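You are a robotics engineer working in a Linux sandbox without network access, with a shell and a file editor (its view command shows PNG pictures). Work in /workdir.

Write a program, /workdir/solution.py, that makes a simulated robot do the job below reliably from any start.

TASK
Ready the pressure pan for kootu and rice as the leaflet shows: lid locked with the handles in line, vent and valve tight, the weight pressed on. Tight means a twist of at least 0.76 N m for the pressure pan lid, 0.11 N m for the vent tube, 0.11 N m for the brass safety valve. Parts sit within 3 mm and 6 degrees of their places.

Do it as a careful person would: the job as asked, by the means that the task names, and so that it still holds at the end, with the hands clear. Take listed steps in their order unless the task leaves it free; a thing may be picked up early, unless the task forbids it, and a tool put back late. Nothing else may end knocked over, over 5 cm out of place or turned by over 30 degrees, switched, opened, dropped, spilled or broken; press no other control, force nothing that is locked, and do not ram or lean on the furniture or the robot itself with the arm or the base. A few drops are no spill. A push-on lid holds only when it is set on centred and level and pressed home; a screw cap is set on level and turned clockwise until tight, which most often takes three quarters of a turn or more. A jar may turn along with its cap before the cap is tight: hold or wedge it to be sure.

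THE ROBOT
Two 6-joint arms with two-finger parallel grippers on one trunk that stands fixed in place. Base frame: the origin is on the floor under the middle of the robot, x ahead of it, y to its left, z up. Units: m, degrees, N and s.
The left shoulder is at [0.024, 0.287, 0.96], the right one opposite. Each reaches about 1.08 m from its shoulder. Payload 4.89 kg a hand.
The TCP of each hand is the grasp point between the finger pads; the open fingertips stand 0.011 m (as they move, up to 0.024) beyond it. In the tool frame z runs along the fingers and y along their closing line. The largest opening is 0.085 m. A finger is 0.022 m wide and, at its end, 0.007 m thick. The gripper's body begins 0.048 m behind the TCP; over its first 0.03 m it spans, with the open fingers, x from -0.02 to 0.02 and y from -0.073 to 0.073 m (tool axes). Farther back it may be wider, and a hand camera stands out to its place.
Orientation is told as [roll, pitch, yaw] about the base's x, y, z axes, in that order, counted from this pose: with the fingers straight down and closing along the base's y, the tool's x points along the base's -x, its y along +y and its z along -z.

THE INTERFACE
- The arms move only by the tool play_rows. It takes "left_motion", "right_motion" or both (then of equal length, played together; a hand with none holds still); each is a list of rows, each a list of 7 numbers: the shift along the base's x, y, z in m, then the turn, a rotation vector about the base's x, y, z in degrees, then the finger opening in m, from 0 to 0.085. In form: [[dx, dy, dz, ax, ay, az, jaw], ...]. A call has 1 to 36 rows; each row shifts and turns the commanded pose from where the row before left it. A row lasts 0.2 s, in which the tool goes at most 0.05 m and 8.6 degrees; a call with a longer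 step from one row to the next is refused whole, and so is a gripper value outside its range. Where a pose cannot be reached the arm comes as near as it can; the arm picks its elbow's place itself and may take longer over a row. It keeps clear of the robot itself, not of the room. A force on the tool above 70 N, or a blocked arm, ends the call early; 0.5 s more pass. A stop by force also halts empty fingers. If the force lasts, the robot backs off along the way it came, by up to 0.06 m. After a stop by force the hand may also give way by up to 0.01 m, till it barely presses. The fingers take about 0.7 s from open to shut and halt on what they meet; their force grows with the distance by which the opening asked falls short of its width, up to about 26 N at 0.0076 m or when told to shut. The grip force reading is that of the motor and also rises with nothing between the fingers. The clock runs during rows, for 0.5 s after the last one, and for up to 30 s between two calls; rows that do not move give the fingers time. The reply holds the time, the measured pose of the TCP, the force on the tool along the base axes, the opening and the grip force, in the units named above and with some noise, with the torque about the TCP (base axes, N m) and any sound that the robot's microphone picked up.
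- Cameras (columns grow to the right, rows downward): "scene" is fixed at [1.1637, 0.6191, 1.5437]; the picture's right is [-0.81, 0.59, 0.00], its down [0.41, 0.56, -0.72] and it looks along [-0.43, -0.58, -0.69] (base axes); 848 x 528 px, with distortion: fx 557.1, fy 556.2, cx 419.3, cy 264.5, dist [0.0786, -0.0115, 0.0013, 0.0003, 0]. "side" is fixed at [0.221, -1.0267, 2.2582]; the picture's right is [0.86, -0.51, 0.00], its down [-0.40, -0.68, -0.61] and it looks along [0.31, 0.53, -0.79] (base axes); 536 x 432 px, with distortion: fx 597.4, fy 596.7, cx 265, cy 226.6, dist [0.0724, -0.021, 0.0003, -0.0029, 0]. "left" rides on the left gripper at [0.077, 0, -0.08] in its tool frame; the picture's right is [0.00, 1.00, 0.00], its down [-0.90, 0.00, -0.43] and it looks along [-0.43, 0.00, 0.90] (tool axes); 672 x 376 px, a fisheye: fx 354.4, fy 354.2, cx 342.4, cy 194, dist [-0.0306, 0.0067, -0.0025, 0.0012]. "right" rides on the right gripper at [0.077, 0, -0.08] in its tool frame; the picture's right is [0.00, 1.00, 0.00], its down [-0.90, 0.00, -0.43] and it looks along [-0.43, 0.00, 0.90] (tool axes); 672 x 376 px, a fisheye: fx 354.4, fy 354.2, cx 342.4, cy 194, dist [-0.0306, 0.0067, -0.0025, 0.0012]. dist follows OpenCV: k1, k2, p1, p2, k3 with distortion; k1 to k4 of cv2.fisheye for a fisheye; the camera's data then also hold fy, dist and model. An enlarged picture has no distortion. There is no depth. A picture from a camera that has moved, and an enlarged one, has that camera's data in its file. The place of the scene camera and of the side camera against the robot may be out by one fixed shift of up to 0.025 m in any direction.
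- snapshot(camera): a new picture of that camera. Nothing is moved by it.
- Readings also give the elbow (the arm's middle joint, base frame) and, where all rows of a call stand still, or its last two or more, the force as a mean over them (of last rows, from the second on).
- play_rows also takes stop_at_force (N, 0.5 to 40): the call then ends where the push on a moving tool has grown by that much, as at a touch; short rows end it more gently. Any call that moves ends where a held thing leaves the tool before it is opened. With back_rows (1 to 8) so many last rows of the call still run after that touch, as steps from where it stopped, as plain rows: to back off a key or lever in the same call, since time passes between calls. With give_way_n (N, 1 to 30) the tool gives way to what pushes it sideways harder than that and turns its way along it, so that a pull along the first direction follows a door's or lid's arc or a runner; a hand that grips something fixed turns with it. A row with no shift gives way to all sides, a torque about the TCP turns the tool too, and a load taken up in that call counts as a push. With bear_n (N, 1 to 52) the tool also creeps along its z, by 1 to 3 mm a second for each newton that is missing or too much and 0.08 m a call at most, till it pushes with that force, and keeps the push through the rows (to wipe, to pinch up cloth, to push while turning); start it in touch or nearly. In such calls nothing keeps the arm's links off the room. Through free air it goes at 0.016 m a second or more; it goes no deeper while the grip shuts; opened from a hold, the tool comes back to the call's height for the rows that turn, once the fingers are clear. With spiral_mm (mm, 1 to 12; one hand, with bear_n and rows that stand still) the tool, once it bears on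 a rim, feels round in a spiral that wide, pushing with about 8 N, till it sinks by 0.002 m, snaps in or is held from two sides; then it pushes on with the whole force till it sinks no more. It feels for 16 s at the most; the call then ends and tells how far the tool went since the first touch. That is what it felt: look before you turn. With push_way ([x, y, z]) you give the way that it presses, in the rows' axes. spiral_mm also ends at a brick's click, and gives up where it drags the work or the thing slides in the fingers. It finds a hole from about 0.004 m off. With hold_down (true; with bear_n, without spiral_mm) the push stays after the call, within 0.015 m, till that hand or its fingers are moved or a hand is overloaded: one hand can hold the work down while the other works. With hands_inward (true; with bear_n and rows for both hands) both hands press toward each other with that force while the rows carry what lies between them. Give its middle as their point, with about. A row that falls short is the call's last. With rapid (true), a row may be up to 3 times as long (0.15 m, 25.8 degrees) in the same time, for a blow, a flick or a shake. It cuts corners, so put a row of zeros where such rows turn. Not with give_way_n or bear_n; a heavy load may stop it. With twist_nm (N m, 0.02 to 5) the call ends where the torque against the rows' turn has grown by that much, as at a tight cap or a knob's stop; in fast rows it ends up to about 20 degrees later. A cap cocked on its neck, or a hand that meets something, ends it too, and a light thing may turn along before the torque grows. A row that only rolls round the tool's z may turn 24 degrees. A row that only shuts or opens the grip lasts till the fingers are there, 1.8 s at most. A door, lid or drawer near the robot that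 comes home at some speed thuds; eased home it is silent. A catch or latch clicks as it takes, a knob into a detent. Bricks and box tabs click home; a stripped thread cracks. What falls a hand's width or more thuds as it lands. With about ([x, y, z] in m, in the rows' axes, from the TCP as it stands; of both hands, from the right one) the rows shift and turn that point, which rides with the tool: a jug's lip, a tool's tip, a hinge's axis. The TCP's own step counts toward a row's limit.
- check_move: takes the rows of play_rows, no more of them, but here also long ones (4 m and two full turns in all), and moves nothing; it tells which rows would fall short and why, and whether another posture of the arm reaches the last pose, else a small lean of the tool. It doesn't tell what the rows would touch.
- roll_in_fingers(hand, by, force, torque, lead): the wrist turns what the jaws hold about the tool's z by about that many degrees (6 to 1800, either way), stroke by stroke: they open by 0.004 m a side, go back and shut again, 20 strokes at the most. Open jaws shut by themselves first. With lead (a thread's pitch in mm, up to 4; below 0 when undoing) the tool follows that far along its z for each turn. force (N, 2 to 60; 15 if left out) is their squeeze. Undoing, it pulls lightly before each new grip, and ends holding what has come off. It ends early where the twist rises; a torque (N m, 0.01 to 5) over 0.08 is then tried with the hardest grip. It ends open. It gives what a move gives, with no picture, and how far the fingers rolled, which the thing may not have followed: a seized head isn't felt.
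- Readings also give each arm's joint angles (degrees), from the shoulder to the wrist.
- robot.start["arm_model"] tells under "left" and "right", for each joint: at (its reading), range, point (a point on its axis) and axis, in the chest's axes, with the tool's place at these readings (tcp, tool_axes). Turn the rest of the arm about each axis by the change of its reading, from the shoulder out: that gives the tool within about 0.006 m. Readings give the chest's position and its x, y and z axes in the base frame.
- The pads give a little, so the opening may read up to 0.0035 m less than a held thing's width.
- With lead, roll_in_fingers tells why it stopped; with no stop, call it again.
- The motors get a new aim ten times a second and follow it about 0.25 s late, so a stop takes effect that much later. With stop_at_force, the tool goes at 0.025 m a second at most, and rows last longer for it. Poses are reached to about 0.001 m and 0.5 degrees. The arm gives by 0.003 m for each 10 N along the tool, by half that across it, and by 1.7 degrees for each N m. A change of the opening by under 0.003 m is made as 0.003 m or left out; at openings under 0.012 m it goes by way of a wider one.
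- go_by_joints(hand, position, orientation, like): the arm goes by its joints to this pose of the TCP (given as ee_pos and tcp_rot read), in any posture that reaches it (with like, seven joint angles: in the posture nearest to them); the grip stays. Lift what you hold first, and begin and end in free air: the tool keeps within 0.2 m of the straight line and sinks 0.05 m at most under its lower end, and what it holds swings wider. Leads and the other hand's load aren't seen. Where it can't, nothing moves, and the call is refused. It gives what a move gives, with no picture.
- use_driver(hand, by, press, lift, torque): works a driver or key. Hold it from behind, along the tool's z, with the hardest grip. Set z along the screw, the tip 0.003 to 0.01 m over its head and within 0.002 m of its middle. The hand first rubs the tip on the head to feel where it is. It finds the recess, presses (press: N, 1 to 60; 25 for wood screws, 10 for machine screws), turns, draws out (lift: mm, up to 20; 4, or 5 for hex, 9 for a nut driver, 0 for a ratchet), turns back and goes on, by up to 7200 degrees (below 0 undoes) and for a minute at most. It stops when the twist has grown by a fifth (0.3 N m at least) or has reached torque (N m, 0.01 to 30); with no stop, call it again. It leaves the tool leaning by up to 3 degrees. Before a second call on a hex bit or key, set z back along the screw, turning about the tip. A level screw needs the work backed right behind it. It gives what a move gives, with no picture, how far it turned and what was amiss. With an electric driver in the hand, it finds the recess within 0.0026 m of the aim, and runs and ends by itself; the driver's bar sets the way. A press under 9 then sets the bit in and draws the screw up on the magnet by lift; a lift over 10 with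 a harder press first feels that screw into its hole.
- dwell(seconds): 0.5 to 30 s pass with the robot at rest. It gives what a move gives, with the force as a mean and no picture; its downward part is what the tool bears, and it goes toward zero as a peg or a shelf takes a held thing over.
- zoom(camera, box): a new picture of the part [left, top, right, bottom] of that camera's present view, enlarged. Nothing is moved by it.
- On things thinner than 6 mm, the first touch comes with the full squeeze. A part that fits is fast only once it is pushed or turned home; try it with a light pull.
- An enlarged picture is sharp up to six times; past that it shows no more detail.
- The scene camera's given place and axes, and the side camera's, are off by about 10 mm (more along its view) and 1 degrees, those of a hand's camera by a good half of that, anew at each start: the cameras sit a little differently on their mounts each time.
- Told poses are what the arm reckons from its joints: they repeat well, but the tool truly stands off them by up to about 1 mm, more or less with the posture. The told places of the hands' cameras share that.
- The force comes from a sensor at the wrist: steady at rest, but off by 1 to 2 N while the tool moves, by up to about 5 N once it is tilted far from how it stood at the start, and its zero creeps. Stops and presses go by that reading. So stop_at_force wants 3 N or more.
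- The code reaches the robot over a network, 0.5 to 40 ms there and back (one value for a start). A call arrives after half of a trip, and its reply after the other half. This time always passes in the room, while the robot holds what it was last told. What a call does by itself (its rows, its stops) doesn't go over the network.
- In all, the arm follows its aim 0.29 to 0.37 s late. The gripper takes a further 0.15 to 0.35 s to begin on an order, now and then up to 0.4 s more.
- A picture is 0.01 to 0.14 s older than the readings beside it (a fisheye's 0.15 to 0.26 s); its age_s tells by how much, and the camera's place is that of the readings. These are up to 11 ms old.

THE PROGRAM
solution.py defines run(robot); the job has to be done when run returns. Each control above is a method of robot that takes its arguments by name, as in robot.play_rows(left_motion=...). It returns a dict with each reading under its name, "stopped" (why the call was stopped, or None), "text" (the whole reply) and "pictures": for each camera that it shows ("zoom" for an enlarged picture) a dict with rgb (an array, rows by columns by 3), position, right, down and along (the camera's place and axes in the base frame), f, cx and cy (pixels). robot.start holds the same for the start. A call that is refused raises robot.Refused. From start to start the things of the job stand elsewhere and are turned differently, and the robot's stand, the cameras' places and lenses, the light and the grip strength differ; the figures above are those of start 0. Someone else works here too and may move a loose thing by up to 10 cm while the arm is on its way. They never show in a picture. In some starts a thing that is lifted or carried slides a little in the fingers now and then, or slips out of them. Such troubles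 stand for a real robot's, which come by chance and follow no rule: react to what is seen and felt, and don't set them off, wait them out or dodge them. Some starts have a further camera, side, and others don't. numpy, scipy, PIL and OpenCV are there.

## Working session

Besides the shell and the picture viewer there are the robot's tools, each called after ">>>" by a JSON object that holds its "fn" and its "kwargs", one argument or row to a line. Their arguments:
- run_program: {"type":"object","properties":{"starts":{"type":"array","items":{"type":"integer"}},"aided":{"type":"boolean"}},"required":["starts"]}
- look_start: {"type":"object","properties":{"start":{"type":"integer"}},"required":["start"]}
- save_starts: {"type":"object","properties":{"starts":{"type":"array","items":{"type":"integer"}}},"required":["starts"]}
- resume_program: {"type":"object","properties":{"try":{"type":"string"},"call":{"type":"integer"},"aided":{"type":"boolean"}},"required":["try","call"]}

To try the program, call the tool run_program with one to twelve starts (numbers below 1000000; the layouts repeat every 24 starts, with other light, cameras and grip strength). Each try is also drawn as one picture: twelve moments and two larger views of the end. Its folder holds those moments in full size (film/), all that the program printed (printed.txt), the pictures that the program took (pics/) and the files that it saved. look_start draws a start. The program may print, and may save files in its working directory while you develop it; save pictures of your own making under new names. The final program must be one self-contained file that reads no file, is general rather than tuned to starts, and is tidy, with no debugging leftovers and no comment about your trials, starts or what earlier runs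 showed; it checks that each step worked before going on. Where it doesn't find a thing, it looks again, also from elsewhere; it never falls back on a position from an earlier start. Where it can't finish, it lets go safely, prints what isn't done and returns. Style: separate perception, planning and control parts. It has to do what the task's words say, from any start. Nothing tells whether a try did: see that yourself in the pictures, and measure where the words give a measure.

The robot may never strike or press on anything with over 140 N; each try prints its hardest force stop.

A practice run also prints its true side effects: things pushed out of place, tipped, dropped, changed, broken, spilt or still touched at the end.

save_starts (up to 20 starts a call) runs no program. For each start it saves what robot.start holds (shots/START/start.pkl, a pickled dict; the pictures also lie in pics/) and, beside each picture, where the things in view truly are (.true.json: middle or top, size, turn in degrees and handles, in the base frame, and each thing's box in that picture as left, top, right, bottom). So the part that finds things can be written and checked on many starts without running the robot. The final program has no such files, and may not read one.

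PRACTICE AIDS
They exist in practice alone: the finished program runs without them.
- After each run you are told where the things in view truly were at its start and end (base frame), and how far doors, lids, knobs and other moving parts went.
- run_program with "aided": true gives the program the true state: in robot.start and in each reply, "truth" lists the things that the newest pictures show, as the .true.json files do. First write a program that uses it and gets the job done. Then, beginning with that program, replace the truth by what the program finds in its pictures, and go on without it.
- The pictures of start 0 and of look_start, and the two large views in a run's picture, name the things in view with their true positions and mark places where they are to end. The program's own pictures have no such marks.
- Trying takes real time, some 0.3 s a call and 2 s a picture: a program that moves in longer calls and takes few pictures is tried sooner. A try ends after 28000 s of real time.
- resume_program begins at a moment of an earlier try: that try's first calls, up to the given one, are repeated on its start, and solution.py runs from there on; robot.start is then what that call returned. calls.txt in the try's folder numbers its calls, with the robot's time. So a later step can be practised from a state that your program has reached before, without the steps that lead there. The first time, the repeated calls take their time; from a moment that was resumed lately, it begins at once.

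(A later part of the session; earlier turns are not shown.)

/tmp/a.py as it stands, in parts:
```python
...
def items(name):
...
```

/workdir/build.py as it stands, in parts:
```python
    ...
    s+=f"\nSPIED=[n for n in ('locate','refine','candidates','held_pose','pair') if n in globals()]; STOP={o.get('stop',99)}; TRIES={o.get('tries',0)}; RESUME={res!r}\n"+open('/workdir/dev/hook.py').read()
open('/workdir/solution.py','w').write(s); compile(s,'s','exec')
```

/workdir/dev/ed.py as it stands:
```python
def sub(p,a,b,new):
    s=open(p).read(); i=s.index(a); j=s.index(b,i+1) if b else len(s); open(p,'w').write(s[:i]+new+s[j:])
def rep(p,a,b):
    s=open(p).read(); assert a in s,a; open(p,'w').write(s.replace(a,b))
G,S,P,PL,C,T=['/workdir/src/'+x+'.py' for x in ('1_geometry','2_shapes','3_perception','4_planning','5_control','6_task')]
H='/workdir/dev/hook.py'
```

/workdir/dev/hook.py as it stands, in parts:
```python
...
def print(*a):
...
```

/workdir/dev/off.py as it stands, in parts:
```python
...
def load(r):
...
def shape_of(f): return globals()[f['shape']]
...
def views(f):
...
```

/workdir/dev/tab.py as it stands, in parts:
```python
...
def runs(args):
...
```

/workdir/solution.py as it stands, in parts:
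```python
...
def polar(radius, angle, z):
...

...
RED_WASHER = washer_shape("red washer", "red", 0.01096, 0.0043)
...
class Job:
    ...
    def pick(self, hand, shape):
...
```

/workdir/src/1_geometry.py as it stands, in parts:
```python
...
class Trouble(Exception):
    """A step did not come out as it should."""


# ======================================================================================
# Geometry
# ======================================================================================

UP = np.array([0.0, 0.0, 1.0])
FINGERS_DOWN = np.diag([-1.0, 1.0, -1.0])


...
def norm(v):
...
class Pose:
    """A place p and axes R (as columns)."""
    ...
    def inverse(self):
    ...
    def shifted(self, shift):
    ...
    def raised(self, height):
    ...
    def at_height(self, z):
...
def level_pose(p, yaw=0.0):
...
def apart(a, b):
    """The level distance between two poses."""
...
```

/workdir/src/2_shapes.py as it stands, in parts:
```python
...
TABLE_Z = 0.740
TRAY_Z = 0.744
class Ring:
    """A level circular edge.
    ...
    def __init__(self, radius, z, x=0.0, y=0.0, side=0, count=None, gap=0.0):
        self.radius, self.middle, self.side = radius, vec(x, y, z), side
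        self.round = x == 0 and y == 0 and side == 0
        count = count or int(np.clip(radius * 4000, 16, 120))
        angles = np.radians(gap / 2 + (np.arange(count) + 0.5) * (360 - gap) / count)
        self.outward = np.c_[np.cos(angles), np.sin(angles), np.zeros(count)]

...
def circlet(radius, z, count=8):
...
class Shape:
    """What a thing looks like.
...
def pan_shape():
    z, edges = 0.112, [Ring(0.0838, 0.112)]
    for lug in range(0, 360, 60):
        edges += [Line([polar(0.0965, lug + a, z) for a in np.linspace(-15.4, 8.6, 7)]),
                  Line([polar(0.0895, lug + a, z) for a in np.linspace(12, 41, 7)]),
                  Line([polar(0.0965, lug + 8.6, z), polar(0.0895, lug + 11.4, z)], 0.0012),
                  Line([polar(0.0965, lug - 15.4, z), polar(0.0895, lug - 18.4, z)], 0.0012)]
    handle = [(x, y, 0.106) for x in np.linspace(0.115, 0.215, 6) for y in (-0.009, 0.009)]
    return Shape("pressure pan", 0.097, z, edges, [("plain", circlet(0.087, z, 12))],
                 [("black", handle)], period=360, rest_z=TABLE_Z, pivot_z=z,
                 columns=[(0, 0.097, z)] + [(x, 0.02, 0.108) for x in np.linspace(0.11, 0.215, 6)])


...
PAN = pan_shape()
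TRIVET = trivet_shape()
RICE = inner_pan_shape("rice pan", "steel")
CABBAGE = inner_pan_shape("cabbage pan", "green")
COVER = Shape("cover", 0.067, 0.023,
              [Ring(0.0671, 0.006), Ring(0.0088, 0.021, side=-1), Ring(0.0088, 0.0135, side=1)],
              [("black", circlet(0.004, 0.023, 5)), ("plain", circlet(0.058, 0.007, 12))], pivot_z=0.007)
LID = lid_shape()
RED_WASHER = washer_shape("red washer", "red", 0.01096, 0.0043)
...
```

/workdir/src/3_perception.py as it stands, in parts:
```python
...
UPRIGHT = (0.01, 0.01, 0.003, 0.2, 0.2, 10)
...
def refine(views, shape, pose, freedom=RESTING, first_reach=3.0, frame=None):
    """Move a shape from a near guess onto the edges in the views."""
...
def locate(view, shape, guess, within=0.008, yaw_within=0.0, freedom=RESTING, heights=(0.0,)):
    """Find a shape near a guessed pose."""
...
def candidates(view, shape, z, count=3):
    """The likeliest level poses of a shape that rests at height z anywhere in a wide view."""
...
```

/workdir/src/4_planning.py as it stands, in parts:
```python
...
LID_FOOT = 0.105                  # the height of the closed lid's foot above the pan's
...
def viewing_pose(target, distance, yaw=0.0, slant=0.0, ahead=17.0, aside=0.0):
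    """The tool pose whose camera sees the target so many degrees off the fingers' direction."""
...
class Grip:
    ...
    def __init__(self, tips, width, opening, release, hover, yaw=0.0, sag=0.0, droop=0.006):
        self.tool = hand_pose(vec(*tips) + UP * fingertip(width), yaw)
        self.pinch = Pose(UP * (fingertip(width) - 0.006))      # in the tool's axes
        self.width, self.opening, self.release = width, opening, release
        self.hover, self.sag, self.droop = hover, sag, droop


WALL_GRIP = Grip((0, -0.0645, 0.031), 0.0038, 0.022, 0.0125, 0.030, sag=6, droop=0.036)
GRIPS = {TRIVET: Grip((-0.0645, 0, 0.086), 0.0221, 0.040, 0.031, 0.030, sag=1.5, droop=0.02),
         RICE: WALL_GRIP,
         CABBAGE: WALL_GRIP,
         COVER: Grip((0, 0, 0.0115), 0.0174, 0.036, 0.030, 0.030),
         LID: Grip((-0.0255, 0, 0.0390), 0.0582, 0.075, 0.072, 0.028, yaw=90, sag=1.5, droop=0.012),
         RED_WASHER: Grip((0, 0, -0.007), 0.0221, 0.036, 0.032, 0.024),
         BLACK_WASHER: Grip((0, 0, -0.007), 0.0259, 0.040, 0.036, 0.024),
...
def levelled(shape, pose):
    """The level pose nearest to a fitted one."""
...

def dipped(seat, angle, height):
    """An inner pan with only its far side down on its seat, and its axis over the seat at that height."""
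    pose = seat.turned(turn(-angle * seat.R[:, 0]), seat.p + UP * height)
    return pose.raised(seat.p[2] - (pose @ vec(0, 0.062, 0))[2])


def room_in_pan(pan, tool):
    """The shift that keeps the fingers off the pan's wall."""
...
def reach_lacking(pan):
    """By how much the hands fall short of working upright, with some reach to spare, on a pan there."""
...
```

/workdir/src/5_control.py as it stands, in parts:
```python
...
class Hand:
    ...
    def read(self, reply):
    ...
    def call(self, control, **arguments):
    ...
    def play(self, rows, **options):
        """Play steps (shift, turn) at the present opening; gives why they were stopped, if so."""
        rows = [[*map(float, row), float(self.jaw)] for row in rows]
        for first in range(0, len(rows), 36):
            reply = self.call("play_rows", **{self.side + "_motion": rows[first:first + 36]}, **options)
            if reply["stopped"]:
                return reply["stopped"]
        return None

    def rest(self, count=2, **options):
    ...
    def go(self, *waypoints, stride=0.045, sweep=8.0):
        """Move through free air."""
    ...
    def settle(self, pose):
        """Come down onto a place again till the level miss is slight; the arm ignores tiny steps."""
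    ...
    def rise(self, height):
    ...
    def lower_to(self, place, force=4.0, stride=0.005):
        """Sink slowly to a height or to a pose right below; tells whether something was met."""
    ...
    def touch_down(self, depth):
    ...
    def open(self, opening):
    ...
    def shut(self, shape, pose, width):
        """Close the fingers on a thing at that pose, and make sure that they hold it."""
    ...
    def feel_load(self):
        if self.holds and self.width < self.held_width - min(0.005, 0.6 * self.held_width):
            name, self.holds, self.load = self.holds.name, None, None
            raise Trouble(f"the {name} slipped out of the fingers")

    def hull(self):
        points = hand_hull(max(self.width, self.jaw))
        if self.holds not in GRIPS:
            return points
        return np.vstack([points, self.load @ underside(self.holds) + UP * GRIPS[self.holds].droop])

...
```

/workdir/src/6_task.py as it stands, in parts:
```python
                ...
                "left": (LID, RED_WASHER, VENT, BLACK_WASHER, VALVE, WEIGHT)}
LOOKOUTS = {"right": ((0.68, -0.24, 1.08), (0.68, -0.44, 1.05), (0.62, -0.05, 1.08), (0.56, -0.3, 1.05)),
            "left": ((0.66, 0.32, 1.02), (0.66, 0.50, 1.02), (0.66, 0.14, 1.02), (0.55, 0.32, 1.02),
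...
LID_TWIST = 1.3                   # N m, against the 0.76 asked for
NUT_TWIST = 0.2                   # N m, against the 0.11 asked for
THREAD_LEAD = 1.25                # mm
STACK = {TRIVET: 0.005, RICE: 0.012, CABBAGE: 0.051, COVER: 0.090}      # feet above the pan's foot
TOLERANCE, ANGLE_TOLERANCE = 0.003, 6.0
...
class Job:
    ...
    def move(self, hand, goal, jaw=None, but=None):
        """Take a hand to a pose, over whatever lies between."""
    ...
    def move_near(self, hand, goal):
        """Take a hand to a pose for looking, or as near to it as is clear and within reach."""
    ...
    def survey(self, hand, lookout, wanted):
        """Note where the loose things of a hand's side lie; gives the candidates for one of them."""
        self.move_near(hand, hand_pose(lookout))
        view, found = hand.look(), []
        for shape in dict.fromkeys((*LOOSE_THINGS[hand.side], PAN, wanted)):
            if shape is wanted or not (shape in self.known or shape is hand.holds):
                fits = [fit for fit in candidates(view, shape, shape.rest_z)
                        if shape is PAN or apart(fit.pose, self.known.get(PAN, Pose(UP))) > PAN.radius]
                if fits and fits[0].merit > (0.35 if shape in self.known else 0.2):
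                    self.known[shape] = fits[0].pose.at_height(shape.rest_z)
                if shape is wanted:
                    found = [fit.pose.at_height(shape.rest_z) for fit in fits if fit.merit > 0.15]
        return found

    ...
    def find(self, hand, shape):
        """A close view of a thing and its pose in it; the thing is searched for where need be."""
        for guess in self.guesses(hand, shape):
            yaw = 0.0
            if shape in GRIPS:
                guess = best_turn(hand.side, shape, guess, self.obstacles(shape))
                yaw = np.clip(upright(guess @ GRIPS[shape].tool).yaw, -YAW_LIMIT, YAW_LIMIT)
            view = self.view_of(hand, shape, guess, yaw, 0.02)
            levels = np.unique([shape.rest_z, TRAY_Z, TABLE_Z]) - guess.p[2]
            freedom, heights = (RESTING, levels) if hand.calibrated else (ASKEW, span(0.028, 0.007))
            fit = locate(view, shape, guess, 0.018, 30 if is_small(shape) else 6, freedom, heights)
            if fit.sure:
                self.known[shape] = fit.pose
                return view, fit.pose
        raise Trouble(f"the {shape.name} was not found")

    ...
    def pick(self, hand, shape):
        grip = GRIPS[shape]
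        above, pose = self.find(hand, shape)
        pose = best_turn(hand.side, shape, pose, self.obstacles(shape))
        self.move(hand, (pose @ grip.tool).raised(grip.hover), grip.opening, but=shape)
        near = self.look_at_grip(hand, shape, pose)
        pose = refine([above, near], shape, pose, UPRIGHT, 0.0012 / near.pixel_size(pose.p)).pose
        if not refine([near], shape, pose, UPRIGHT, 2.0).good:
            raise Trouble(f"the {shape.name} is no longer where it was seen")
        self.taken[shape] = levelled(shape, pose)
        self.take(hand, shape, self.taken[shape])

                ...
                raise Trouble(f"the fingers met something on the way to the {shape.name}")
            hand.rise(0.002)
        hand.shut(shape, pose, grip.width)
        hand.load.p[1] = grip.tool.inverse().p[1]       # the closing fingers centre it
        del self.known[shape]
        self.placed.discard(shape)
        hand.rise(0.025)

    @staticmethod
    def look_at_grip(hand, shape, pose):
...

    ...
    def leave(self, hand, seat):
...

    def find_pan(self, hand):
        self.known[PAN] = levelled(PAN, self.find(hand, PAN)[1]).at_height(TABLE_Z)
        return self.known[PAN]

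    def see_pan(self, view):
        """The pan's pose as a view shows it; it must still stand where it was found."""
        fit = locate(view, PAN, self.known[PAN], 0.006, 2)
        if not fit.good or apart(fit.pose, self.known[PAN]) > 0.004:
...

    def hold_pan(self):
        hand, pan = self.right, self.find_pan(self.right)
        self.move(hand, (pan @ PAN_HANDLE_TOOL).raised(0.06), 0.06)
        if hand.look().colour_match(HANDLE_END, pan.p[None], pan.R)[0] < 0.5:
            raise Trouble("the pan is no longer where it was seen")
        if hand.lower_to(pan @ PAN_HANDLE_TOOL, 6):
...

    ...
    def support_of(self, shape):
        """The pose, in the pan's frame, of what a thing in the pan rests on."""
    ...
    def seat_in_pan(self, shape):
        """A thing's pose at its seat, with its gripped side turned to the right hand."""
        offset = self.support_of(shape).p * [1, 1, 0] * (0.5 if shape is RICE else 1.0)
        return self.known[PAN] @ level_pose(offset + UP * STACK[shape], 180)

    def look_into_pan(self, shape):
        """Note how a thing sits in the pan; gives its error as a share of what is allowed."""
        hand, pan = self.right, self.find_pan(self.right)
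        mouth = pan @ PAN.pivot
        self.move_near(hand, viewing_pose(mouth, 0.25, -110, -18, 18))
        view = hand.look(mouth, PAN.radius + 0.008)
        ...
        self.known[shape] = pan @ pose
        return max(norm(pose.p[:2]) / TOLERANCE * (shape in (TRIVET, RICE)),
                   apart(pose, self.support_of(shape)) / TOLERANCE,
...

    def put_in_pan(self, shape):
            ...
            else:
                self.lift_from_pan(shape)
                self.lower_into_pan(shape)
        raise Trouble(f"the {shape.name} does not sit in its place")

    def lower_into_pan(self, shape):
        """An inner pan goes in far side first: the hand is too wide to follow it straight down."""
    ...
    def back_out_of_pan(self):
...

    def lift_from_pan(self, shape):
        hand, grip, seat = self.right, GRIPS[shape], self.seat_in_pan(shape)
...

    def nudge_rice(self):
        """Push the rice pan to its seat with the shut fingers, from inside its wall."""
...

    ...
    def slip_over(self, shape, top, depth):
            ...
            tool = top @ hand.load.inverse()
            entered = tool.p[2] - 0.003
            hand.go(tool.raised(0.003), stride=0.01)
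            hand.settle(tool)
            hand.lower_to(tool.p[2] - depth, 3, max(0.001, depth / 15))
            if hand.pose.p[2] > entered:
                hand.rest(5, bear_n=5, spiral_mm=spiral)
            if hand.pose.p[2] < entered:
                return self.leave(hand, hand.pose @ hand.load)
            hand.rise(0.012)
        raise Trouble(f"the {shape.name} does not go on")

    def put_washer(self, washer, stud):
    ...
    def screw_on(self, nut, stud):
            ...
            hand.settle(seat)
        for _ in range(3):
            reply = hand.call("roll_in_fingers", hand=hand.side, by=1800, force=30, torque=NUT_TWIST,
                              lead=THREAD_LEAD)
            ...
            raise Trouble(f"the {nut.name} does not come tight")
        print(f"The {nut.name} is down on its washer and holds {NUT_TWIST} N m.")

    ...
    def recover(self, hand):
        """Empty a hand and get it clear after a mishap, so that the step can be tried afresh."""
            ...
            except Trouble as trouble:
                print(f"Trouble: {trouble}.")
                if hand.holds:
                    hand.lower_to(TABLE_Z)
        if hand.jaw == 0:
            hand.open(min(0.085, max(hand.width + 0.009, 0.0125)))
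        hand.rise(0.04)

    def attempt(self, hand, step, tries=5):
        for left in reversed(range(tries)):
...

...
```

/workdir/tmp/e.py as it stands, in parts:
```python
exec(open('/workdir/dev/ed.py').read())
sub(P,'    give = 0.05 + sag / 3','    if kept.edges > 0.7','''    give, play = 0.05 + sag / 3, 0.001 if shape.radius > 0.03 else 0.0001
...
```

```bash
cd /workdir && cp -r src src_017 && python3 - <<'E'
exec(open('dev/ed.py').read())
rep(G,'''    """A step did not come out as it should."""
''','''    """A step did not come out as it should."""


class Slip(Trouble):
    """A held thing has left the fingers at that pose."""

    def __init__(self, shape, pose):
        super().__init__(f"the {shape.name} slipped out of the fingers")
        self.shape, self.pose = shape, pose
''')
rep(S,'x == 0 and y == 0 and side == 0','x == 0 and y == 0 and side <= 0')
rep(S,'[Ring(0.0838, 0.112)]','[Ring(0.0841, 0.112)]')
rep(S,'0.0965','0.0968'); rep(S,'0.0895','0.0898')
sub(S,'COVER = Shape','LID = lid_shape','''COVER = Shape("cover", 0.067, 0.023, [Ring(0.0669, 0.006, side=-1), Ring(0.0087, 0.021, side=-1)],
              [("black", circlet(0.004, 0.023, 5)), ("plain", circlet(0.058, 0.007, 12))], pivot_z=0.007)
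''')
rep(PL,'(0, 0, -0.007)','(0, 0, -0.0058)')
rep(PL,'''def dipped(''','''def on_table(shape, pose, eye):
    """The level pose on the table that lies on the same line of sight as a fitted one."""
    sight, level = pose @ shape.pivot - eye, levelled(shape, pose)
    return level.shifted(sight * (TABLE_Z - level.p[2]) / sight[2])


def dipped(''')
sub(C,'            name, self.holds','    def hull','''            slip = Slip(self.holds, self.pose @ self.load)
            self.holds, self.load = None, None
            raise slip

''')
sub(T,'LOOKOUTS = ','PARKED','''LOOKOUTS = {"right": [(x, y, 1.08) for x, y in ((0.68, -0.24), (0.80, -0.42), (0.78, -0.05), (0.66, -0.46),
                                                (0.82, -0.24), (0.62, 0.0), (0.56, -0.3), (0.68, 0.12))],
            "left": [(x, y, 1.02) for x, y in ((0.66, 0.32), (0.66, 0.50), (0.66, 0.14), (0.80, 0.42),
                                               (0.80, 0.24), (0.55, 0.32), (0.70, -0.04))]}
''')
rep(T,'NUT_TWIST = 0.2                   # N m, against the 0.11 asked for','NUT_TWISTS = (0.18, 0.18, 0.15, 0.13)       # N m, against the 0.11 asked for; a weak grip slips first')
sub(T,'                fits = [fit for fit in candidates','                if shape is wanted:\n','''                fits = candidates(view, shape, shape.rest_z)
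                if self.stack and shape is not PAN:
                    fits = [fit for fit in fits if apart(fit.pose, self.known[PAN]) > PAN.radius]
                if fits and fits[0].merit > (0.35 if shape in self.known else 0.27):
                    self.known[shape] = fits[0].pose.at_height(shape.rest_z)
''')
rep(T,'''            levels = np.unique([shape.rest_z, TRAY_Z, TABLE_Z]) - guess.p[2]
''','''            levels = np.unique(np.minimum([shape.rest_z, TRAY_Z, TABLE_Z], shape.rest_z)) - guess.p[2]
''')
sub(T,'        if not refine([near], shape','    @staticmethod','''        if not locate(near, shape, pose, 0.0015, 0, UPRIGHT).good:
            raise Trouble(f"the {shape.name} is no longer where it was seen")
        self.taken[shape] = levelled(shape, pose)
        self.grasp(hand, shape, self.taken[shape])
        hand.rise(0.025)

    def grasp(self, hand, shape, pose):
        """Come down on a thing from right above it, and grip it."""
        grip = GRIPS[shape]
        tool = pose @ grip.tool
        if grip.reaches_under and pose.p[2] < shape.rest_z - 0.005:       # it lies flat, off its stand
            hand.lower_to(tool.raised(0.009))
            hand.touch_down(0.007)
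        elif hand.lower_to(tool):
            if hand.pose.p[2] > tool.p[2] + 0.003:
                raise Trouble(f"the fingers met something on the way to the {shape.name}")
            hand.rise(0.002)
        hand.shut(shape, pose, grip.width)
        hand.load.p[1] = grip.tool.inverse().p[1]       # the closing fingers centre it
        del self.known[shape]
        self.placed.discard(shape)

''')
rep(PL,'''        self.hover, self.sag, self.droop = hover, sag, droop
''','''        self.hover, self.sag, self.droop = hover, sag, droop
        self.reaches_under = tips[2] < 0
''')
sub(T,'    def find_pan','    def see_pan','''    def find_pan(self, hand):
        view, pose = self.find(hand, PAN)
        self.known[PAN] = on_table(PAN, refine([view], PAN, pose, UPRIGHT).pose, view.camera.p)
        return self.known[PAN]

''')
rep(T,'locate(view, PAN, self.known[PAN], 0.006, 2)','locate(view, PAN, self.known[PAN], 0.006, 2, UPRIGHT)')
rep(T,'''        hand, pan = self.right, self.find_pan(self.right)
        self.move_near(hand, viewing_pose(pan.p - [0.17''','''        hand, pan = self.right, self.find_pan(self.right)
        if reach_lacking(pan) < 0.004:
            return
        self.move_near(hand, viewing_pose(pan.p - [0.17''')
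sub(T,'''        """A thing's pose at its seat''','    def look_into_pan','''        """A thing's pose at its seat, with its gripped side turned to the right hand.

        The seat lies halfway between the middle of what bears the thing and of what surrounds it.
        """
        around = self.stack[TRIVET] if shape in (CABBAGE, COVER) else Pose([0, 0, 0])
        offset = (self.support_of(shape).p + around.p) * [0.5, 0.5, 0]
        return self.known[PAN] @ level_pose(offset + UP * STACK[shape], 180)

''')
rep(T,'norm(pose.p[:2]) / TOLERANCE * (shape in (TRIVET, RICE))','norm(pose.p[:2]) / TOLERANCE * (1.0 if shape in (TRIVET, RICE) else 0.8)')
rep(T,'''                self.lift_from_pan(shape)
                self.lower_into_pan(shape)
''','''                self.shift_in_pan(shape)
''')
sub(T,'    def lift_from_pan','    def nudge_rice','''    def shift_in_pan(self, shape):
        """Grip a thing where it lies in the pan, and set it over onto its seat."""
        hand, grip, seat = self.right, GRIPS[shape], self.seat_in_pan(shape)
        pose = level_pose(self.known[shape].p, self.known[shape].yaw if shape.period else seat.yaw)
        pose = pose.shifted(room_in_pan(self.known[PAN], pose @ grip.tool))
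        self.move(hand, (pose @ grip.tool).at_height(TABLE_Z + 0.16), grip.release)
        self.grasp(hand, shape, pose)
        tool = seat @ hand.load.inverse()
        hand.go(hand.pose.raised(0.003), tool.at_height(hand.pose.p[2] + 0.004))
        hand.lower_to(tool, 3, 0.0015)
        self.leave(hand, seat)
        self.back_out_of_pan()

''')
sub(T,'            entered = tool.p[2] - 0.003','            hand.rise(0.012)','''            hand.go(tool.raised(0.003), stride=0.01)
            hand.settle(tool)
            hand.lower_to(tool.p[2] - depth, 3, max(0.001, depth / 15))
            enough = 0.0035
            if tool.p[2] - hand.pose.p[2] < enough:
                if "sank" in str(hand.rest(5, bear_n=5, spiral_mm=spiral)):
                    enough = 0.002
            if tool.p[2] - hand.pose.p[2] >= enough:
                return self.leave(hand, hand.pose @ hand.load)
''')
sub(T,'        for _ in range(3):\n            reply = hand.call("roll','            if reply["stopped"]','''        for twist in NUT_TWISTS:
            reply = hand.call("roll_in_fingers", hand=hand.side, by=1800, force=30, torque=twist,
                              lead=THREAD_LEAD)
''')
rep(T,'holds {NUT_TWIST} N m','holds {twist} N m')
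rep(T,'''    def attempt(self''','''    def note_slip(self, shape, pose):
        """A lost thing is looked for first right below where it left the fingers."""
        self.known[shape] = levelled(shape, pose).at_height(shape.rest_z)
        if shape in (*STACK, LID) and apart(pose, self.known[PAN]) < 0.03:
            self.known[shape] = self.known[shape].at_height(TABLE_Z + STACK.get(shape, LID_FOOT))
            self.placed.add(shape)

    def attempt(self''')
rep(T,'''                print(f"Trouble: {trouble}.")
                self.recover(hand)
                if not left''','''                print(f"Trouble: {trouble}.")
                if isinstance(trouble, Slip):
                    self.note_slip(trouble.shape, trouble.pose)
                self.recover(hand)
                if not left''')
E
./build.py; grep -h spiral runs/017*/log.txt runs/016*/log.txt | sed -E 's/ +/ /g' | cut -c1-330; grep -h "roll_in\|screw_on<" runs/017_start9/log.txt | sed -E 's/ +/ /g' | cut -c1-400
```

```text
[225 489s] L slip_over<screw_on {'bear_n': 5, 'spiral_mm': 2} [739.5 -79.3 909.8] [-0.1 0.7 55.4] w18.7 F [-1.9 1.3 3.5] T [0.02, -0.06, -0.01] {'stopped': 'stopped in row 5 (left hand): it sank and bears again, or is held from two sides; the commanded pose is now the measured one', 'the left tool went since the first touch': '[
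[225 507s] L slip_over<screw_on {'bear_n': 5, 'spiral_mm': 2} [765.9 -36.5 914. ] [ 0.3 -0.1 54.7] w18.8 F [0.8 0.6 3.8] T [-0.11, 0.01, 0.02] {'stopped': 'stopped in row 5 (left hand): it sank and bears again, or is held from two sides; the commanded pose is now the measured one', 'the left tool went since the first touch': '[0
[255 611s] L slip_over<put_washer {'bear_n': 5, 'spiral_mm': 2} [846.2 75.8 906.3] [ 0.5 0.5 54.9] w25.7 F [-0.5 0.4 4.6] T [-0.04, -0.03, -0.04] {'stopped': 'stopped in row 5 (left hand): it sank and bears again, or is held from two sides; the commanded pose is now the measured one', 'the left tool went since the first touch': 
[207 436s] L slip_over<screw_on {'bear_n': 5, 'spiral_mm': 2} [764.2 -40.4 914.9] [ 0. -0.4 55. ] w18.8 F [-0.5 -0.9 3.5] T [-0.04, -0.01, 0.0] {'stopped': 'stopped in row 5 (left hand): it sank and bears again, or is held from two sides; the commanded pose is now the measured one', 'the left tool went since the first touch': '[
[277 706s] L slip_over<put_weight {'bear_n': 5, 'spiral_mm': 2} [811.6 47.7 957.2] [-1.1 -0.5 55.5] w22.0 F [-0.8 0.9 3.2] T [-0.11, 0.04, 0.01] {'stopped': 'stopped in row 5 (left hand): it sank and bears again, or is held from two sides; the commanded pose is now the measured one', 'the left tool went since the first touch': '
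[255 628s] L slip_over<put_washer {'bear_n': 5, 'spiral_mm': 2} [817.3 -33.5 906.6] [ 0. 0. 54.9] w24.0 F [1.8 0.8 5.5] T [-0.04, 0.12, -0.01] {'stopped': 'stopped in row 5 (left hand): it sank and bears again, or is held from two sides; the commanded pose is now the measured one', 'the left tool went since the first touch': '[0
[262 643s] L slip_over<put_washer {'bear_n': 5, 'spiral_mm': 3} [817.6 -33.3 906.7] [ 0.2 0.1 54.9] w24.0 F [0.9 0.8 5.4] T [-0.05, 0.2, 0.0] {'stopped': 'stopped in row 5 (left hand): it sank and bears again, or is held from two sides; the commanded pose is now the measured one', 'the left tool went since the first touch': '[0.
[271 661s] L slip_over<put_washer {'bear_n': 5, 'spiral_mm': 4} [817.4 -33.5 906.7] [ 0.2 0.1 54.8] w24.0 F [1. 1.1 5.1] T [0.0, 0.13, 0.0] {'stopped': 'stopped in row 5 (left hand): it sank and bears again, or is held from two sides; the commanded pose is now the measured one', 'the left tool went since the first touch': '[0.00
[335 858s] L slip_over<put_weight {'bear_n': 5, 'spiral_mm': 2} [765.3 -32.3 958. ] [-0.4 -0.6 54.8] w21.1 F [-0.3 0.3 1.9] T [0.0, 0.17, 0.0] {'stopped': 'stopped in row 5 (left hand): it sank and bears again, or is held from two sides; the commanded pose is now the measured one', 'the left tool went since the first touch': '[-
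[274 750s] L slip_over<put_washer {'bear_n': 5, 'spiral_mm': 2} [843.1 83. 905.8] [-0.2 -0.3 54.9] w25.5 F [ 0.3 -0.1 4.5] T [-0.06, 0.05, -0.01] {'stopped': 'stopped in row 5 (left hand): it sank and bears again, or is held from two sides; the commanded pose is now the measured one', 'the left tool went since the first touch': 
[200 478s] L slip_over<put_washer {'bear_n': 5, 'spiral_mm': 2} [799.1 24.3 908. ] [ 0.1 -0.2 55.3] w21.8 F [-0.9 -0.3 5. ] T [0.02, 0.0, 0.01] {'stopped': 'stopped in row 5 (left hand): it sank and bears again, or is held from two sides; the commanded pose is now the measured one', 'the left tool went since the first touch': '[
[230 569s] L screw_on<<lambda> {'by': 1800, 'force': 30, 'torque': 0.2, 'lead': 1.25} [795.7 86.2 913.4] [ 0.3 -0.3 -127.8] w28.4 F [-0. 0.4 -0.5] T [-0.06, -0.05, 0.01] {'fingers rolled': '1121.0', 'strokes': '8'} => PAN[795.6 85.8 740. ] y179 t0 CABBAGE[795. 86. 791.] y-93 t0 RED_WASHER[796. 86. 883.] y-83 t0 VENT[796. 86. 885.] y-33 t0
[231 637s] L screw_on<<lambda> {'by': 1800, 'force': 30, 'torque': 0.2, 'lead': 1.25} [795.5 86.3 913.4] [ -0.6 -0.6 -14.8] w28.4 F [ 1. -0.8 0.2] T [0.01, 0.11, 0.01] {'fingers rolled': '396.0', 'strokes': '8'} => RICE[795. 86. 752.] y-94 t0 COVER[794. 87. 830.] y-93 t0 RED_WASHER[796. 86. 883.] y-90 t0 LID[795.5 85.9 845. ] y179 t0 VENT[796. 86. 885.] y-40 t0
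[232 704s] L screw_on<<lambda> {'by': 1800, 'force': 30, 'torque': 0.2, 'lead': 1.25} [795.3 86. 913.5] [-0.5 0.4 38.6] w28.8 F [ 0.5 -0.4 -0.5] T [0.05, 0.06, 0.02] {'fingers rolled': '403.0', 'strokes': '8'} => TRIVET[795. 85. 745.] y179 t0 RICE[795. 85. 752.] y-94 t0 RED_WASHER[795. 86. 883.] y-93 t0 VENT[796. 86. 885.] y-43 t0
[241 746s] L screw_on<<lambda> {'by': -240, 'force': 30, 'lead': -1.25} [795.8 85.4 912.9] [ 0.1 0.3 114.4] w28.4 F [ 0.4 0.8 -0.7] T [-0.13, 0.06, 0.02] {'fingers rolled': '-240.0', 'strokes': '3'} => RED_WASHER[795. 86. 883.] y-89 t0 VENT[796. 86. 885.] y-38 t0
[242 808s] L screw_on<<lambda> {'by': 1800, 'force': 30, 'torque': 0.2, 'lead': 1.25} [795.6 85.3 912.7] [ -0.2 -1. -81.4] w28.4 F [ 0.4 0.1 -0.3] T [-0.02, 0.11, 0.0] {'fingers rolled': '519.0', 'strokes': '8'} => COVER[794. 86. 830.] y-93 t0 RED_WASHER[795. 86. 883.] y-93 t0 VENT[796. 86. 885.] y-43 t0
[243 877s] L screw_on<<lambda> {'by': 1800, 'force': 30, 'torque': 0.2, 'lead': 1.25} [795.9 85.3 912.1] [ -0.3 -0.7 -29.4] w28.8 F [ 0. 0.4 -0.3] T [-0.03, 0.04, 0.02] {'stopped': 'the twist at the wrist rose to the torque asked for', 'fingers rolled': '443.0', 'strokes': '9'} => RED_WASHER[795. 86. 883.] y-96 t0 VENT[795. 86. 885.] y-46 t0
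[290 1036s] L screw_on<<lambda> {'by': 1800, 'force': 30, 'torque': 0.2, 'lead': 1.25} [845. 85.2 912.7] [ -0.1 0.7 -116.1] w38.0 F [ 0.7 0.1 -0.5] T [-0.04, 0.13, 0.02] {'stopped': 'the twist at the wrist rose to the torque asked for', 'fingers rolled': '1091.0', 'strokes': '8'} => PAN[794.6 85.8 740. ] y179 t0 CABBAGE[794. 86. 791.] y-93 t0 BLACK_WASHER[845. 85. 882.] y-37 t0 VALVE[845. 85. 884.
```

```bash
cd /workdir && python3 - <<'E'
import sys; sys.path.insert(0,'dev')
from tab import *
import collections
res=collections.defaultdict(list)
for r in runs(['17']):
    for f in load(r):
        if f['kind']!='locate' or f['shape'] not in('PAN','COVER') or not f['truth'] or f['e']<.3: continue
        if r=='17.1' and int(f['id'].split(':')[-1].strip('#'))>62: continue
        s=shape_of(f); v=views(f)[0]; a=list(f['args'])
        if f['who']=='find' and s is PAN:
            a[-1]=[TABLE_Z-f['guess'].p[2]]
            g0=locate(v,s,f['guess'],*a); g=refine([v],s,g0.pose,UPRIGHT); p=on_table(s,g.pose,v.camera.p)
            res['findpan'].append([g0.edges,g.edges,*(p.p-f['truth'].p)[:2]*1e3,*(g.pose.p-f['truth'].p)*1e3])
        else:
            if s is PAN: a=a[:2]+[UPRIGHT]
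            g=locate(v,s,f['guess'],*a)
            res[f['who']+f['shape']+v.picture['file'][4:]].append([f['e'],g.edges,*(g.pose.p-f['truth'].p)*1e3])
np.set_printoptions(precision=2)
for k,v in res.items():
    v=np.array(v); print(k,len(v),'mean',v.mean(0),'sd',v.std(0),'min',v.min(0),'max',v.max(0))
E
```

```text
Traceback (most recent call last):
  File "<stdin>", line 8, in <module>
ValueError: invalid literal for int() with base 10: '17.1#20'
```

```bash
cd /workdir && cat > tmp/t.py <<'E'
import sys; sys.path.insert(0,'dev')
from tab import *
import collections
res=collections.defaultdict(list)
for r in runs(['17']):
    for f in load(r):
        if f['kind']!='locate' or f['shape'] not in('PAN','COVER') or not f['truth'] or f['e']<.3: continue
        if r=='17.1' and int(f['id'].split('#')[-1])>62: continue
        s=shape_of(f); v=views(f)[0]; a=list(f['args'])
        if f['who']=='find' and s is PAN:
            a[-1]=[TABLE_Z-f['guess'].p[2]]
            g0=locate(v,s,f['guess'],*a); g=refine([v],s,g0.pose,UPRIGHT); p=on_table(s,g.pose,v.camera.p)
            res['findpan'].append([g0.edges,g.edges,*(p.p-f['truth'].p)[:2]*1e3,*(g.pose.p-f['truth'].p)*1e3])
        else:
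            if s is PAN: a=a[:2]+[UPRIGHT]
            g=locate(v,s,f['guess'],*a)
            res[f['who']+f['shape']+v.picture['file'][4:]].append([f['e'],g.edges,*(g.pose.p-f['truth'].p)*1e3])
np.set_printoptions(precision=2)
for k,v in res.items():
    v=np.array(v); print(k,len(v),'mean',v.mean(0),'sd',v.std(0),'min',v.min(0),'max',v.max(0))
E
python3 tmp/t.py
```

```text
findpan 112 mean [ 0.8   0.8  -0.09 -0.07 -0.38  0.03  0.56] sd [0.04 0.04 0.67 0.67 0.55 0.7  0.59] min [ 0.59  0.59 -1.67 -1.56 -1.8  -1.56 -0.92] max [0.86 0.88 1.6  1.43 0.9  1.42 1.67]
see_panPANright 51 mean [ 0.87  0.88 -0.5  -0.34  0.45] sd [0.06 0.06 0.63 0.61 0.71] min [ 0.66  0.73 -1.7  -2.03 -1.22] max [0.98 0.98 0.55 0.83 1.4 ]
see_panPANzoom 56 mean [ 0.57  0.68 -0.21 -0.12  0.63] sd [0.11 0.03 0.6  0.5  0.59] min [ 0.42  0.64 -1.32 -1.48 -0.73] max [0.76 0.74 1.02 0.79 1.5 ]
findCOVERzoom 11 mean [0.85 0.99 0.52 0.04 0.21] sd [0.05 0.01 0.67 0.35 0.54] min [ 0.73  0.97 -0.76 -0.61 -0.78] max [0.9  0.99 1.28 0.52 1.05]
look_into_panCOVERzoom 20 mean [ 0.86  0.85 -0.54 -0.05  0.23] sd [0.12 0.12 0.8  0.42 0.97] min [ 0.68  0.59 -1.56 -1.02 -1.96] max [0.99 0.99 1.47 0.57 1.78]
```

```bash
cd /workdir && cat > dev/inject.py <<'E'

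# ---------------------------------------------------------------- DEV: own misplacements, to try the corrections
_lower, _seat, _washer = Job.lower_into_pan, Job.seat_in_pan, Job.put_washer
class I: on = False; done = set()
def seat_in_pan(self, shape):
    s = _seat(self, shape)
    if I.on and shape is not RICE:
        a = (int(self.robot.start['left_ee_pos'][0] * 1e4) * 77 + 130 * list(STACK).index(shape)) % 360
        return (s @ level_pose([0, 0, 0], 7 if shape is TRIVET else 0)).shifted(polar(0.0032, a, 0))
    return s
def lower_into_pan(self, shape):
    I.on = shape not in I.done; I.done.add(shape)
    try: _lower(self, shape)
    finally: I.on = False
def put_washer(self, washer, stud):
    if washer not in I.done:
        I.done.add(washer); h = self.left
        self.pick(h, washer)
        h.go(h.pose.shifted([-0.005, 0.034 if washer is RED_WASHER else -0.034, 0])); h.lower_to(TRAY_Z + 0.028); h.open(0.036); h.rise(0.04)
    _washer(self, washer, stud)
Job.seat_in_pan, Job.lower_into_pan, Job.put_washer = seat_in_pan, lower_into_pan, put_washer
E
python3 - <<'E'
exec(open('/workdir/dev/ed.py').read())
rep('/workdir/build.py',"open('/workdir/solution.py','w')","    if 'inject' in o: s+=open('/workdir/dev/inject.py').read()\nopen('/workdir/solution.py','w')")
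E
./build.py inject stop=13
```

```text
(no output)
```

>>> {"fn": "run_program", "kwargs": {
  "starts": [1,13,16,17],
  "aided": true
}}

```text
start 1: the program ran to its end; ended at 752 s after 356 calls; force stops 0; side effects: none; picture: runs/018_start1/film.png
truly, at the start (base frame, m): pressure pan middle [0.862, -0.05, 0.796], turned -180.0 degrees; lifting trivet middle [0.766, -0.283, 0.794], turned -90.0 degrees; rice pan middle [0.758, -0.481, 0.766], turned -90.0 degrees; cabbage pan middle [0.939, -0.299, 0.766], turned -90.0 degrees; flat pan cover middle [0.931, -0.479, 0.755], turned -90.0 degrees; red washer middle [0.737, 0.405, 0.754], turned -90.0 degrees; black washer middle [0.737, 0.265, 0.754], turned -90.0 degrees; pressure pan lid middle [0.897, 0.266, 0.769], turned -90.0 degrees; vent tube middle [0.737, 0.335, 0.765], turned -90.0 degrees; brass safety valve middle [0.737, 0.195, 0.752], turned -90.0 degrees; small whistle weight middle [0.737, 0.125, 0.767], turned -90.0 degrees; teal tray middle [0.845, -0.38, 0.746], turned -90.0 degrees
truly, at the end (base frame, m): pressure pan middle [0.868, -0.044, 0.796], turned 177.0 degrees; lifting trivet middle [0.935, -0.046, 0.795], turned -3.0 degrees; rice pan middle [0.937, -0.044, 0.774], turned -93.0 degrees; cabbage pan middle [0.936, -0.045, 0.814], turned -93.0 degrees; flat pan cover middle [0.937, -0.045, 0.843], turned -93.0 degrees; red washer middle [0.737, 0.405, 0.754], turned -90.0 degrees; black washer middle [0.737, 0.265, 0.754], turned -90.0 degrees; pressure pan lid middle [0.873, -0.028, 0.87], turned 163.0 degrees; vent tube middle [0.737, 0.335, 0.765], turned -90.0 degrees; brass safety valve middle [0.737, 0.195, 0.752], turned -90.0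 degrees; small whistle weight middle [0.737, 0.125, 0.767], turned -90.0 degrees
2@49: Trouble: the trivet caught on its way down.
8@231: Trouble: the lid slipped out of the fingers.
9@276: Trouble: the lid does not come tight.
9@282: Trouble: the fingers met something on the way to the lid's handle.
9@311: Trouble: the handles are not in line.
9@331: Trouble: the handles are not in line.
9@348: Trouble: the handles are not in line.
9@356: Stopped, since the handles are not in line. Not done: the lid locked; the red washer on its stud; the vent tub | calls 356 pics 84 1229s

start 13: the program ran to its end; ended at 691 s after 324 calls; force stops 0; side effects: none; picture: runs/018_start13/film.png
truly, at the start (base frame, m): pressure pan middle [0.862, 0.0, 0.796], turned -180.0 degrees; lifting trivet middle [0.77, -0.216, 0.794], turned -89.0 degrees; rice pan middle [0.765, -0.414, 0.766], turned -89.0 degrees; cabbage pan middle [0.943, -0.23, 0.766], turned -89.0 degrees; flat pan cover middle [0.938, -0.41, 0.755], turned -89.0 degrees; red washer middle [0.731, 0.47, 0.754], turned -89.0 degrees; black washer middle [0.733, 0.33, 0.754], turned -89.0 degrees; pressure pan lid middle [0.893, 0.333, 0.769], turned -89.0 degrees; vent tube middle [0.732, 0.4, 0.765], turned -89.0 degrees; brass safety valve middle [0.734, 0.26, 0.752], turned -89.0 degrees; small whistle weight middle [0.735, 0.19, 0.767], turned -89.0 degrees; teal tray middle [0.843, 0.331, 0.748], turned -89.0 degrees
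truly, at the end (base frame, m): pressure pan middle [0.863, 0.003, 0.796], turned 179.0 degrees; rice pan middle [0.928, 0.002, 0.774], turned -91.0 degrees; cabbage pan middle [0.928, 0.001, 0.813], turned -91.0 degrees; red washer middle [0.729, 0.477, 0.745], turned -87.0 degrees; black washer middle [0.748, 0.267, 0.745], turned 145.0 degrees; pressure pan lid middle [0.865, 0.002, 0.87], turned 179.0 degrees; vent tube middle [0.736, 0.374, 0.765], turned -88.0 degrees; brass safety valve middle [0.741, 0.234, 0.752], turned -88.0 degrees; small whistle weight middle [0.743, 0.164, 0.767], turned -88.0 degrees
4@130: Trouble: the fingers met something on the way to the cabbage pan.
9@239: The lid is locked with 1.33 N m, 0.8 degrees off the line.
10@263: Trouble: the fingers missed the red washer.
10@276: Trouble: the fingers missed the red washer.
10@289: Trouble: the fingers missed the red washer.
10@302: Trouble: the fingers missed the red washer.
10@315: Trouble: the fingers missed the red washer.
10@324: Stopped, since the fingers missed the red washer. Not done: the red washer on its stud; the vent tube tight; t | calls 324 pics 90 1208s

start 16: the program ran to its end; ended at 615 s after 293 calls; force stops 0; side effects: none; picture: runs/018_start16/film.png
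truly, at the start (base frame, m): pressure pan middle [0.85, 0.001, 0.796], turned -179.0 degrees; lifting trivet middle [0.772, -0.22, 0.794], turned -89.0 degrees; rice pan middle [0.766, -0.418, 0.766], turned -89.0 degrees; cabbage pan middle [0.945, -0.234, 0.766], turned -89.0 degrees; flat pan cover middle [0.939, -0.414, 0.755], turned -89.0 degrees; red washer middle [0.737, 0.455, 0.754], turned -90.0 degrees; black washer middle [0.737, 0.315, 0.754], turned -90.0 degrees; pressure pan lid middle [0.897, 0.316, 0.769], turned -90.0 degrees; vent tube middle [0.737, 0.385, 0.765], turned -90.0 degrees; brass safety valve middle [0.737, 0.245, 0.752], turned -90.0 degrees; small whistle weight middle [0.737, 0.175, 0.767], turned -90.0 degrees; teal tray middle [0.847, 0.315, 0.748], turned -90.0 degrees
truly, at the end (base frame, m): pressure pan middle [0.849, 0.005, 0.796], turned -179.0 degrees; lifting trivet middle [0.916, 0.006, 0.795], turned 0.0 degrees; rice pan middle [0.915, 0.005, 0.774], turned -90.0 degrees; cabbage pan middle [0.914, 0.006, 0.813], turned -88.0 degrees; flat pan cover middle [0.914, 0.005, 0.841], turned -89.0 degrees; red washer middle [0.733, 0.479, 0.745], turned -89.0 degrees; black washer middle [0.74, 0.305, 0.754], turned -90.0 degrees; pressure pan lid middle [0.852, 0.007, 0.87], turned 179.0 degrees; vent tube middle [0.739, 0.376, 0.765], turned -90.0 degrees; brass safety valve middle [0.74, 0.236, 0.752], turned -90.0 degrees; small whistle weight middle [0.74, 0.166, 0.767], turned -89.0 degrees
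9@208: The lid is locked with 1.34 N m, -0.7 degrees off the line.
10@232: Trouble: the fingers missed the red washer.
10@245: Trouble: the fingers missed the red washer.
10@258: Trouble: the fingers missed the red washer.
10@271: Trouble: the fingers missed the red washer.
10@284: Trouble: the fingers missed the red washer.
10@293: Stopped, since the fingers missed the red washer. Not done: the red washer on its stud; the vent tube tight; t | calls 293 pics 84 1156s

start 17: the program ran to its end; ended at 469 s after 187 calls; force stops 0; side effects: none; picture: runs/018_start17/film.png
truly, at the start (base frame, m): pressure pan middle [0.799, 0.044, 0.796], turned -177.0 degrees; lifting trivet middle [0.714, -0.189, 0.794], turned -87.0 degrees; rice pan middle [0.715, -0.387, 0.766], turned -87.0 degrees; cabbage pan middle [0.888, -0.198, 0.766], turned -87.0 degrees; flat pan cover middle [0.887, -0.378, 0.755], turned -87.0 degrees; red washer middle [0.688, 0.502, 0.754], turned -88.0 degrees; black washer middle [0.693, 0.362, 0.754], turned -88.0 degrees; pressure pan lid middle [0.853, 0.368, 0.769], turned -88.0 degrees; vent tube middle [0.691, 0.432, 0.765], turned -88.0 degrees; brass safety valve middle [0.695, 0.292, 0.752], turned -88.0 degrees; small whistle weight middle [0.698, 0.222, 0.767], turned -88.0 degrees
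truly, at the end (base frame, m): pressure pan middle [0.744, 0.045, 0.796], turned -178.0 degrees; lifting trivet middle [0.716, -0.115, 0.8], turned -87.0 degrees; rice pan middle [0.715, -0.387, 0.766], turned -87.0 degrees; cabbage pan middle [0.888, -0.198, 0.766], turned -87.0 degrees; flat pan cover middle [0.887, -0.378, 0.755], turned -87.0 degrees; red washer middle [0.688, 0.502, 0.754], turned -88.0 degrees; black washer middle [0.693, 0.362, 0.754], turned -88.0 degrees; pressure pan lid middle [0.853, 0.368, 0.769], turned -88.0 degrees; vent tube middle [0.691, 0.432, 0.765], turned -88.0 degrees; brass safety valve middle [0.695, 0.292, 0.752], turned -88.0 degrees; small whistle weight middle [0.698, 0.222, 0.767], turned -88.0 degrees
2@40: Trouble: the trivet slipped out of the fingers.
2@61: Trouble: the trivet does not sit well in the fingers.
2@89: Trouble: the trivet slipped out of the fingers.
2@137: Trouble: the trivet was not found.
2@184: Trouble: the trivet was not found.
2@187: Stopped, since the trivet was not found. Not done: the trivet in the pan; the rice pan on the trivet; the cabb | calls 187 pics 78 521s
```

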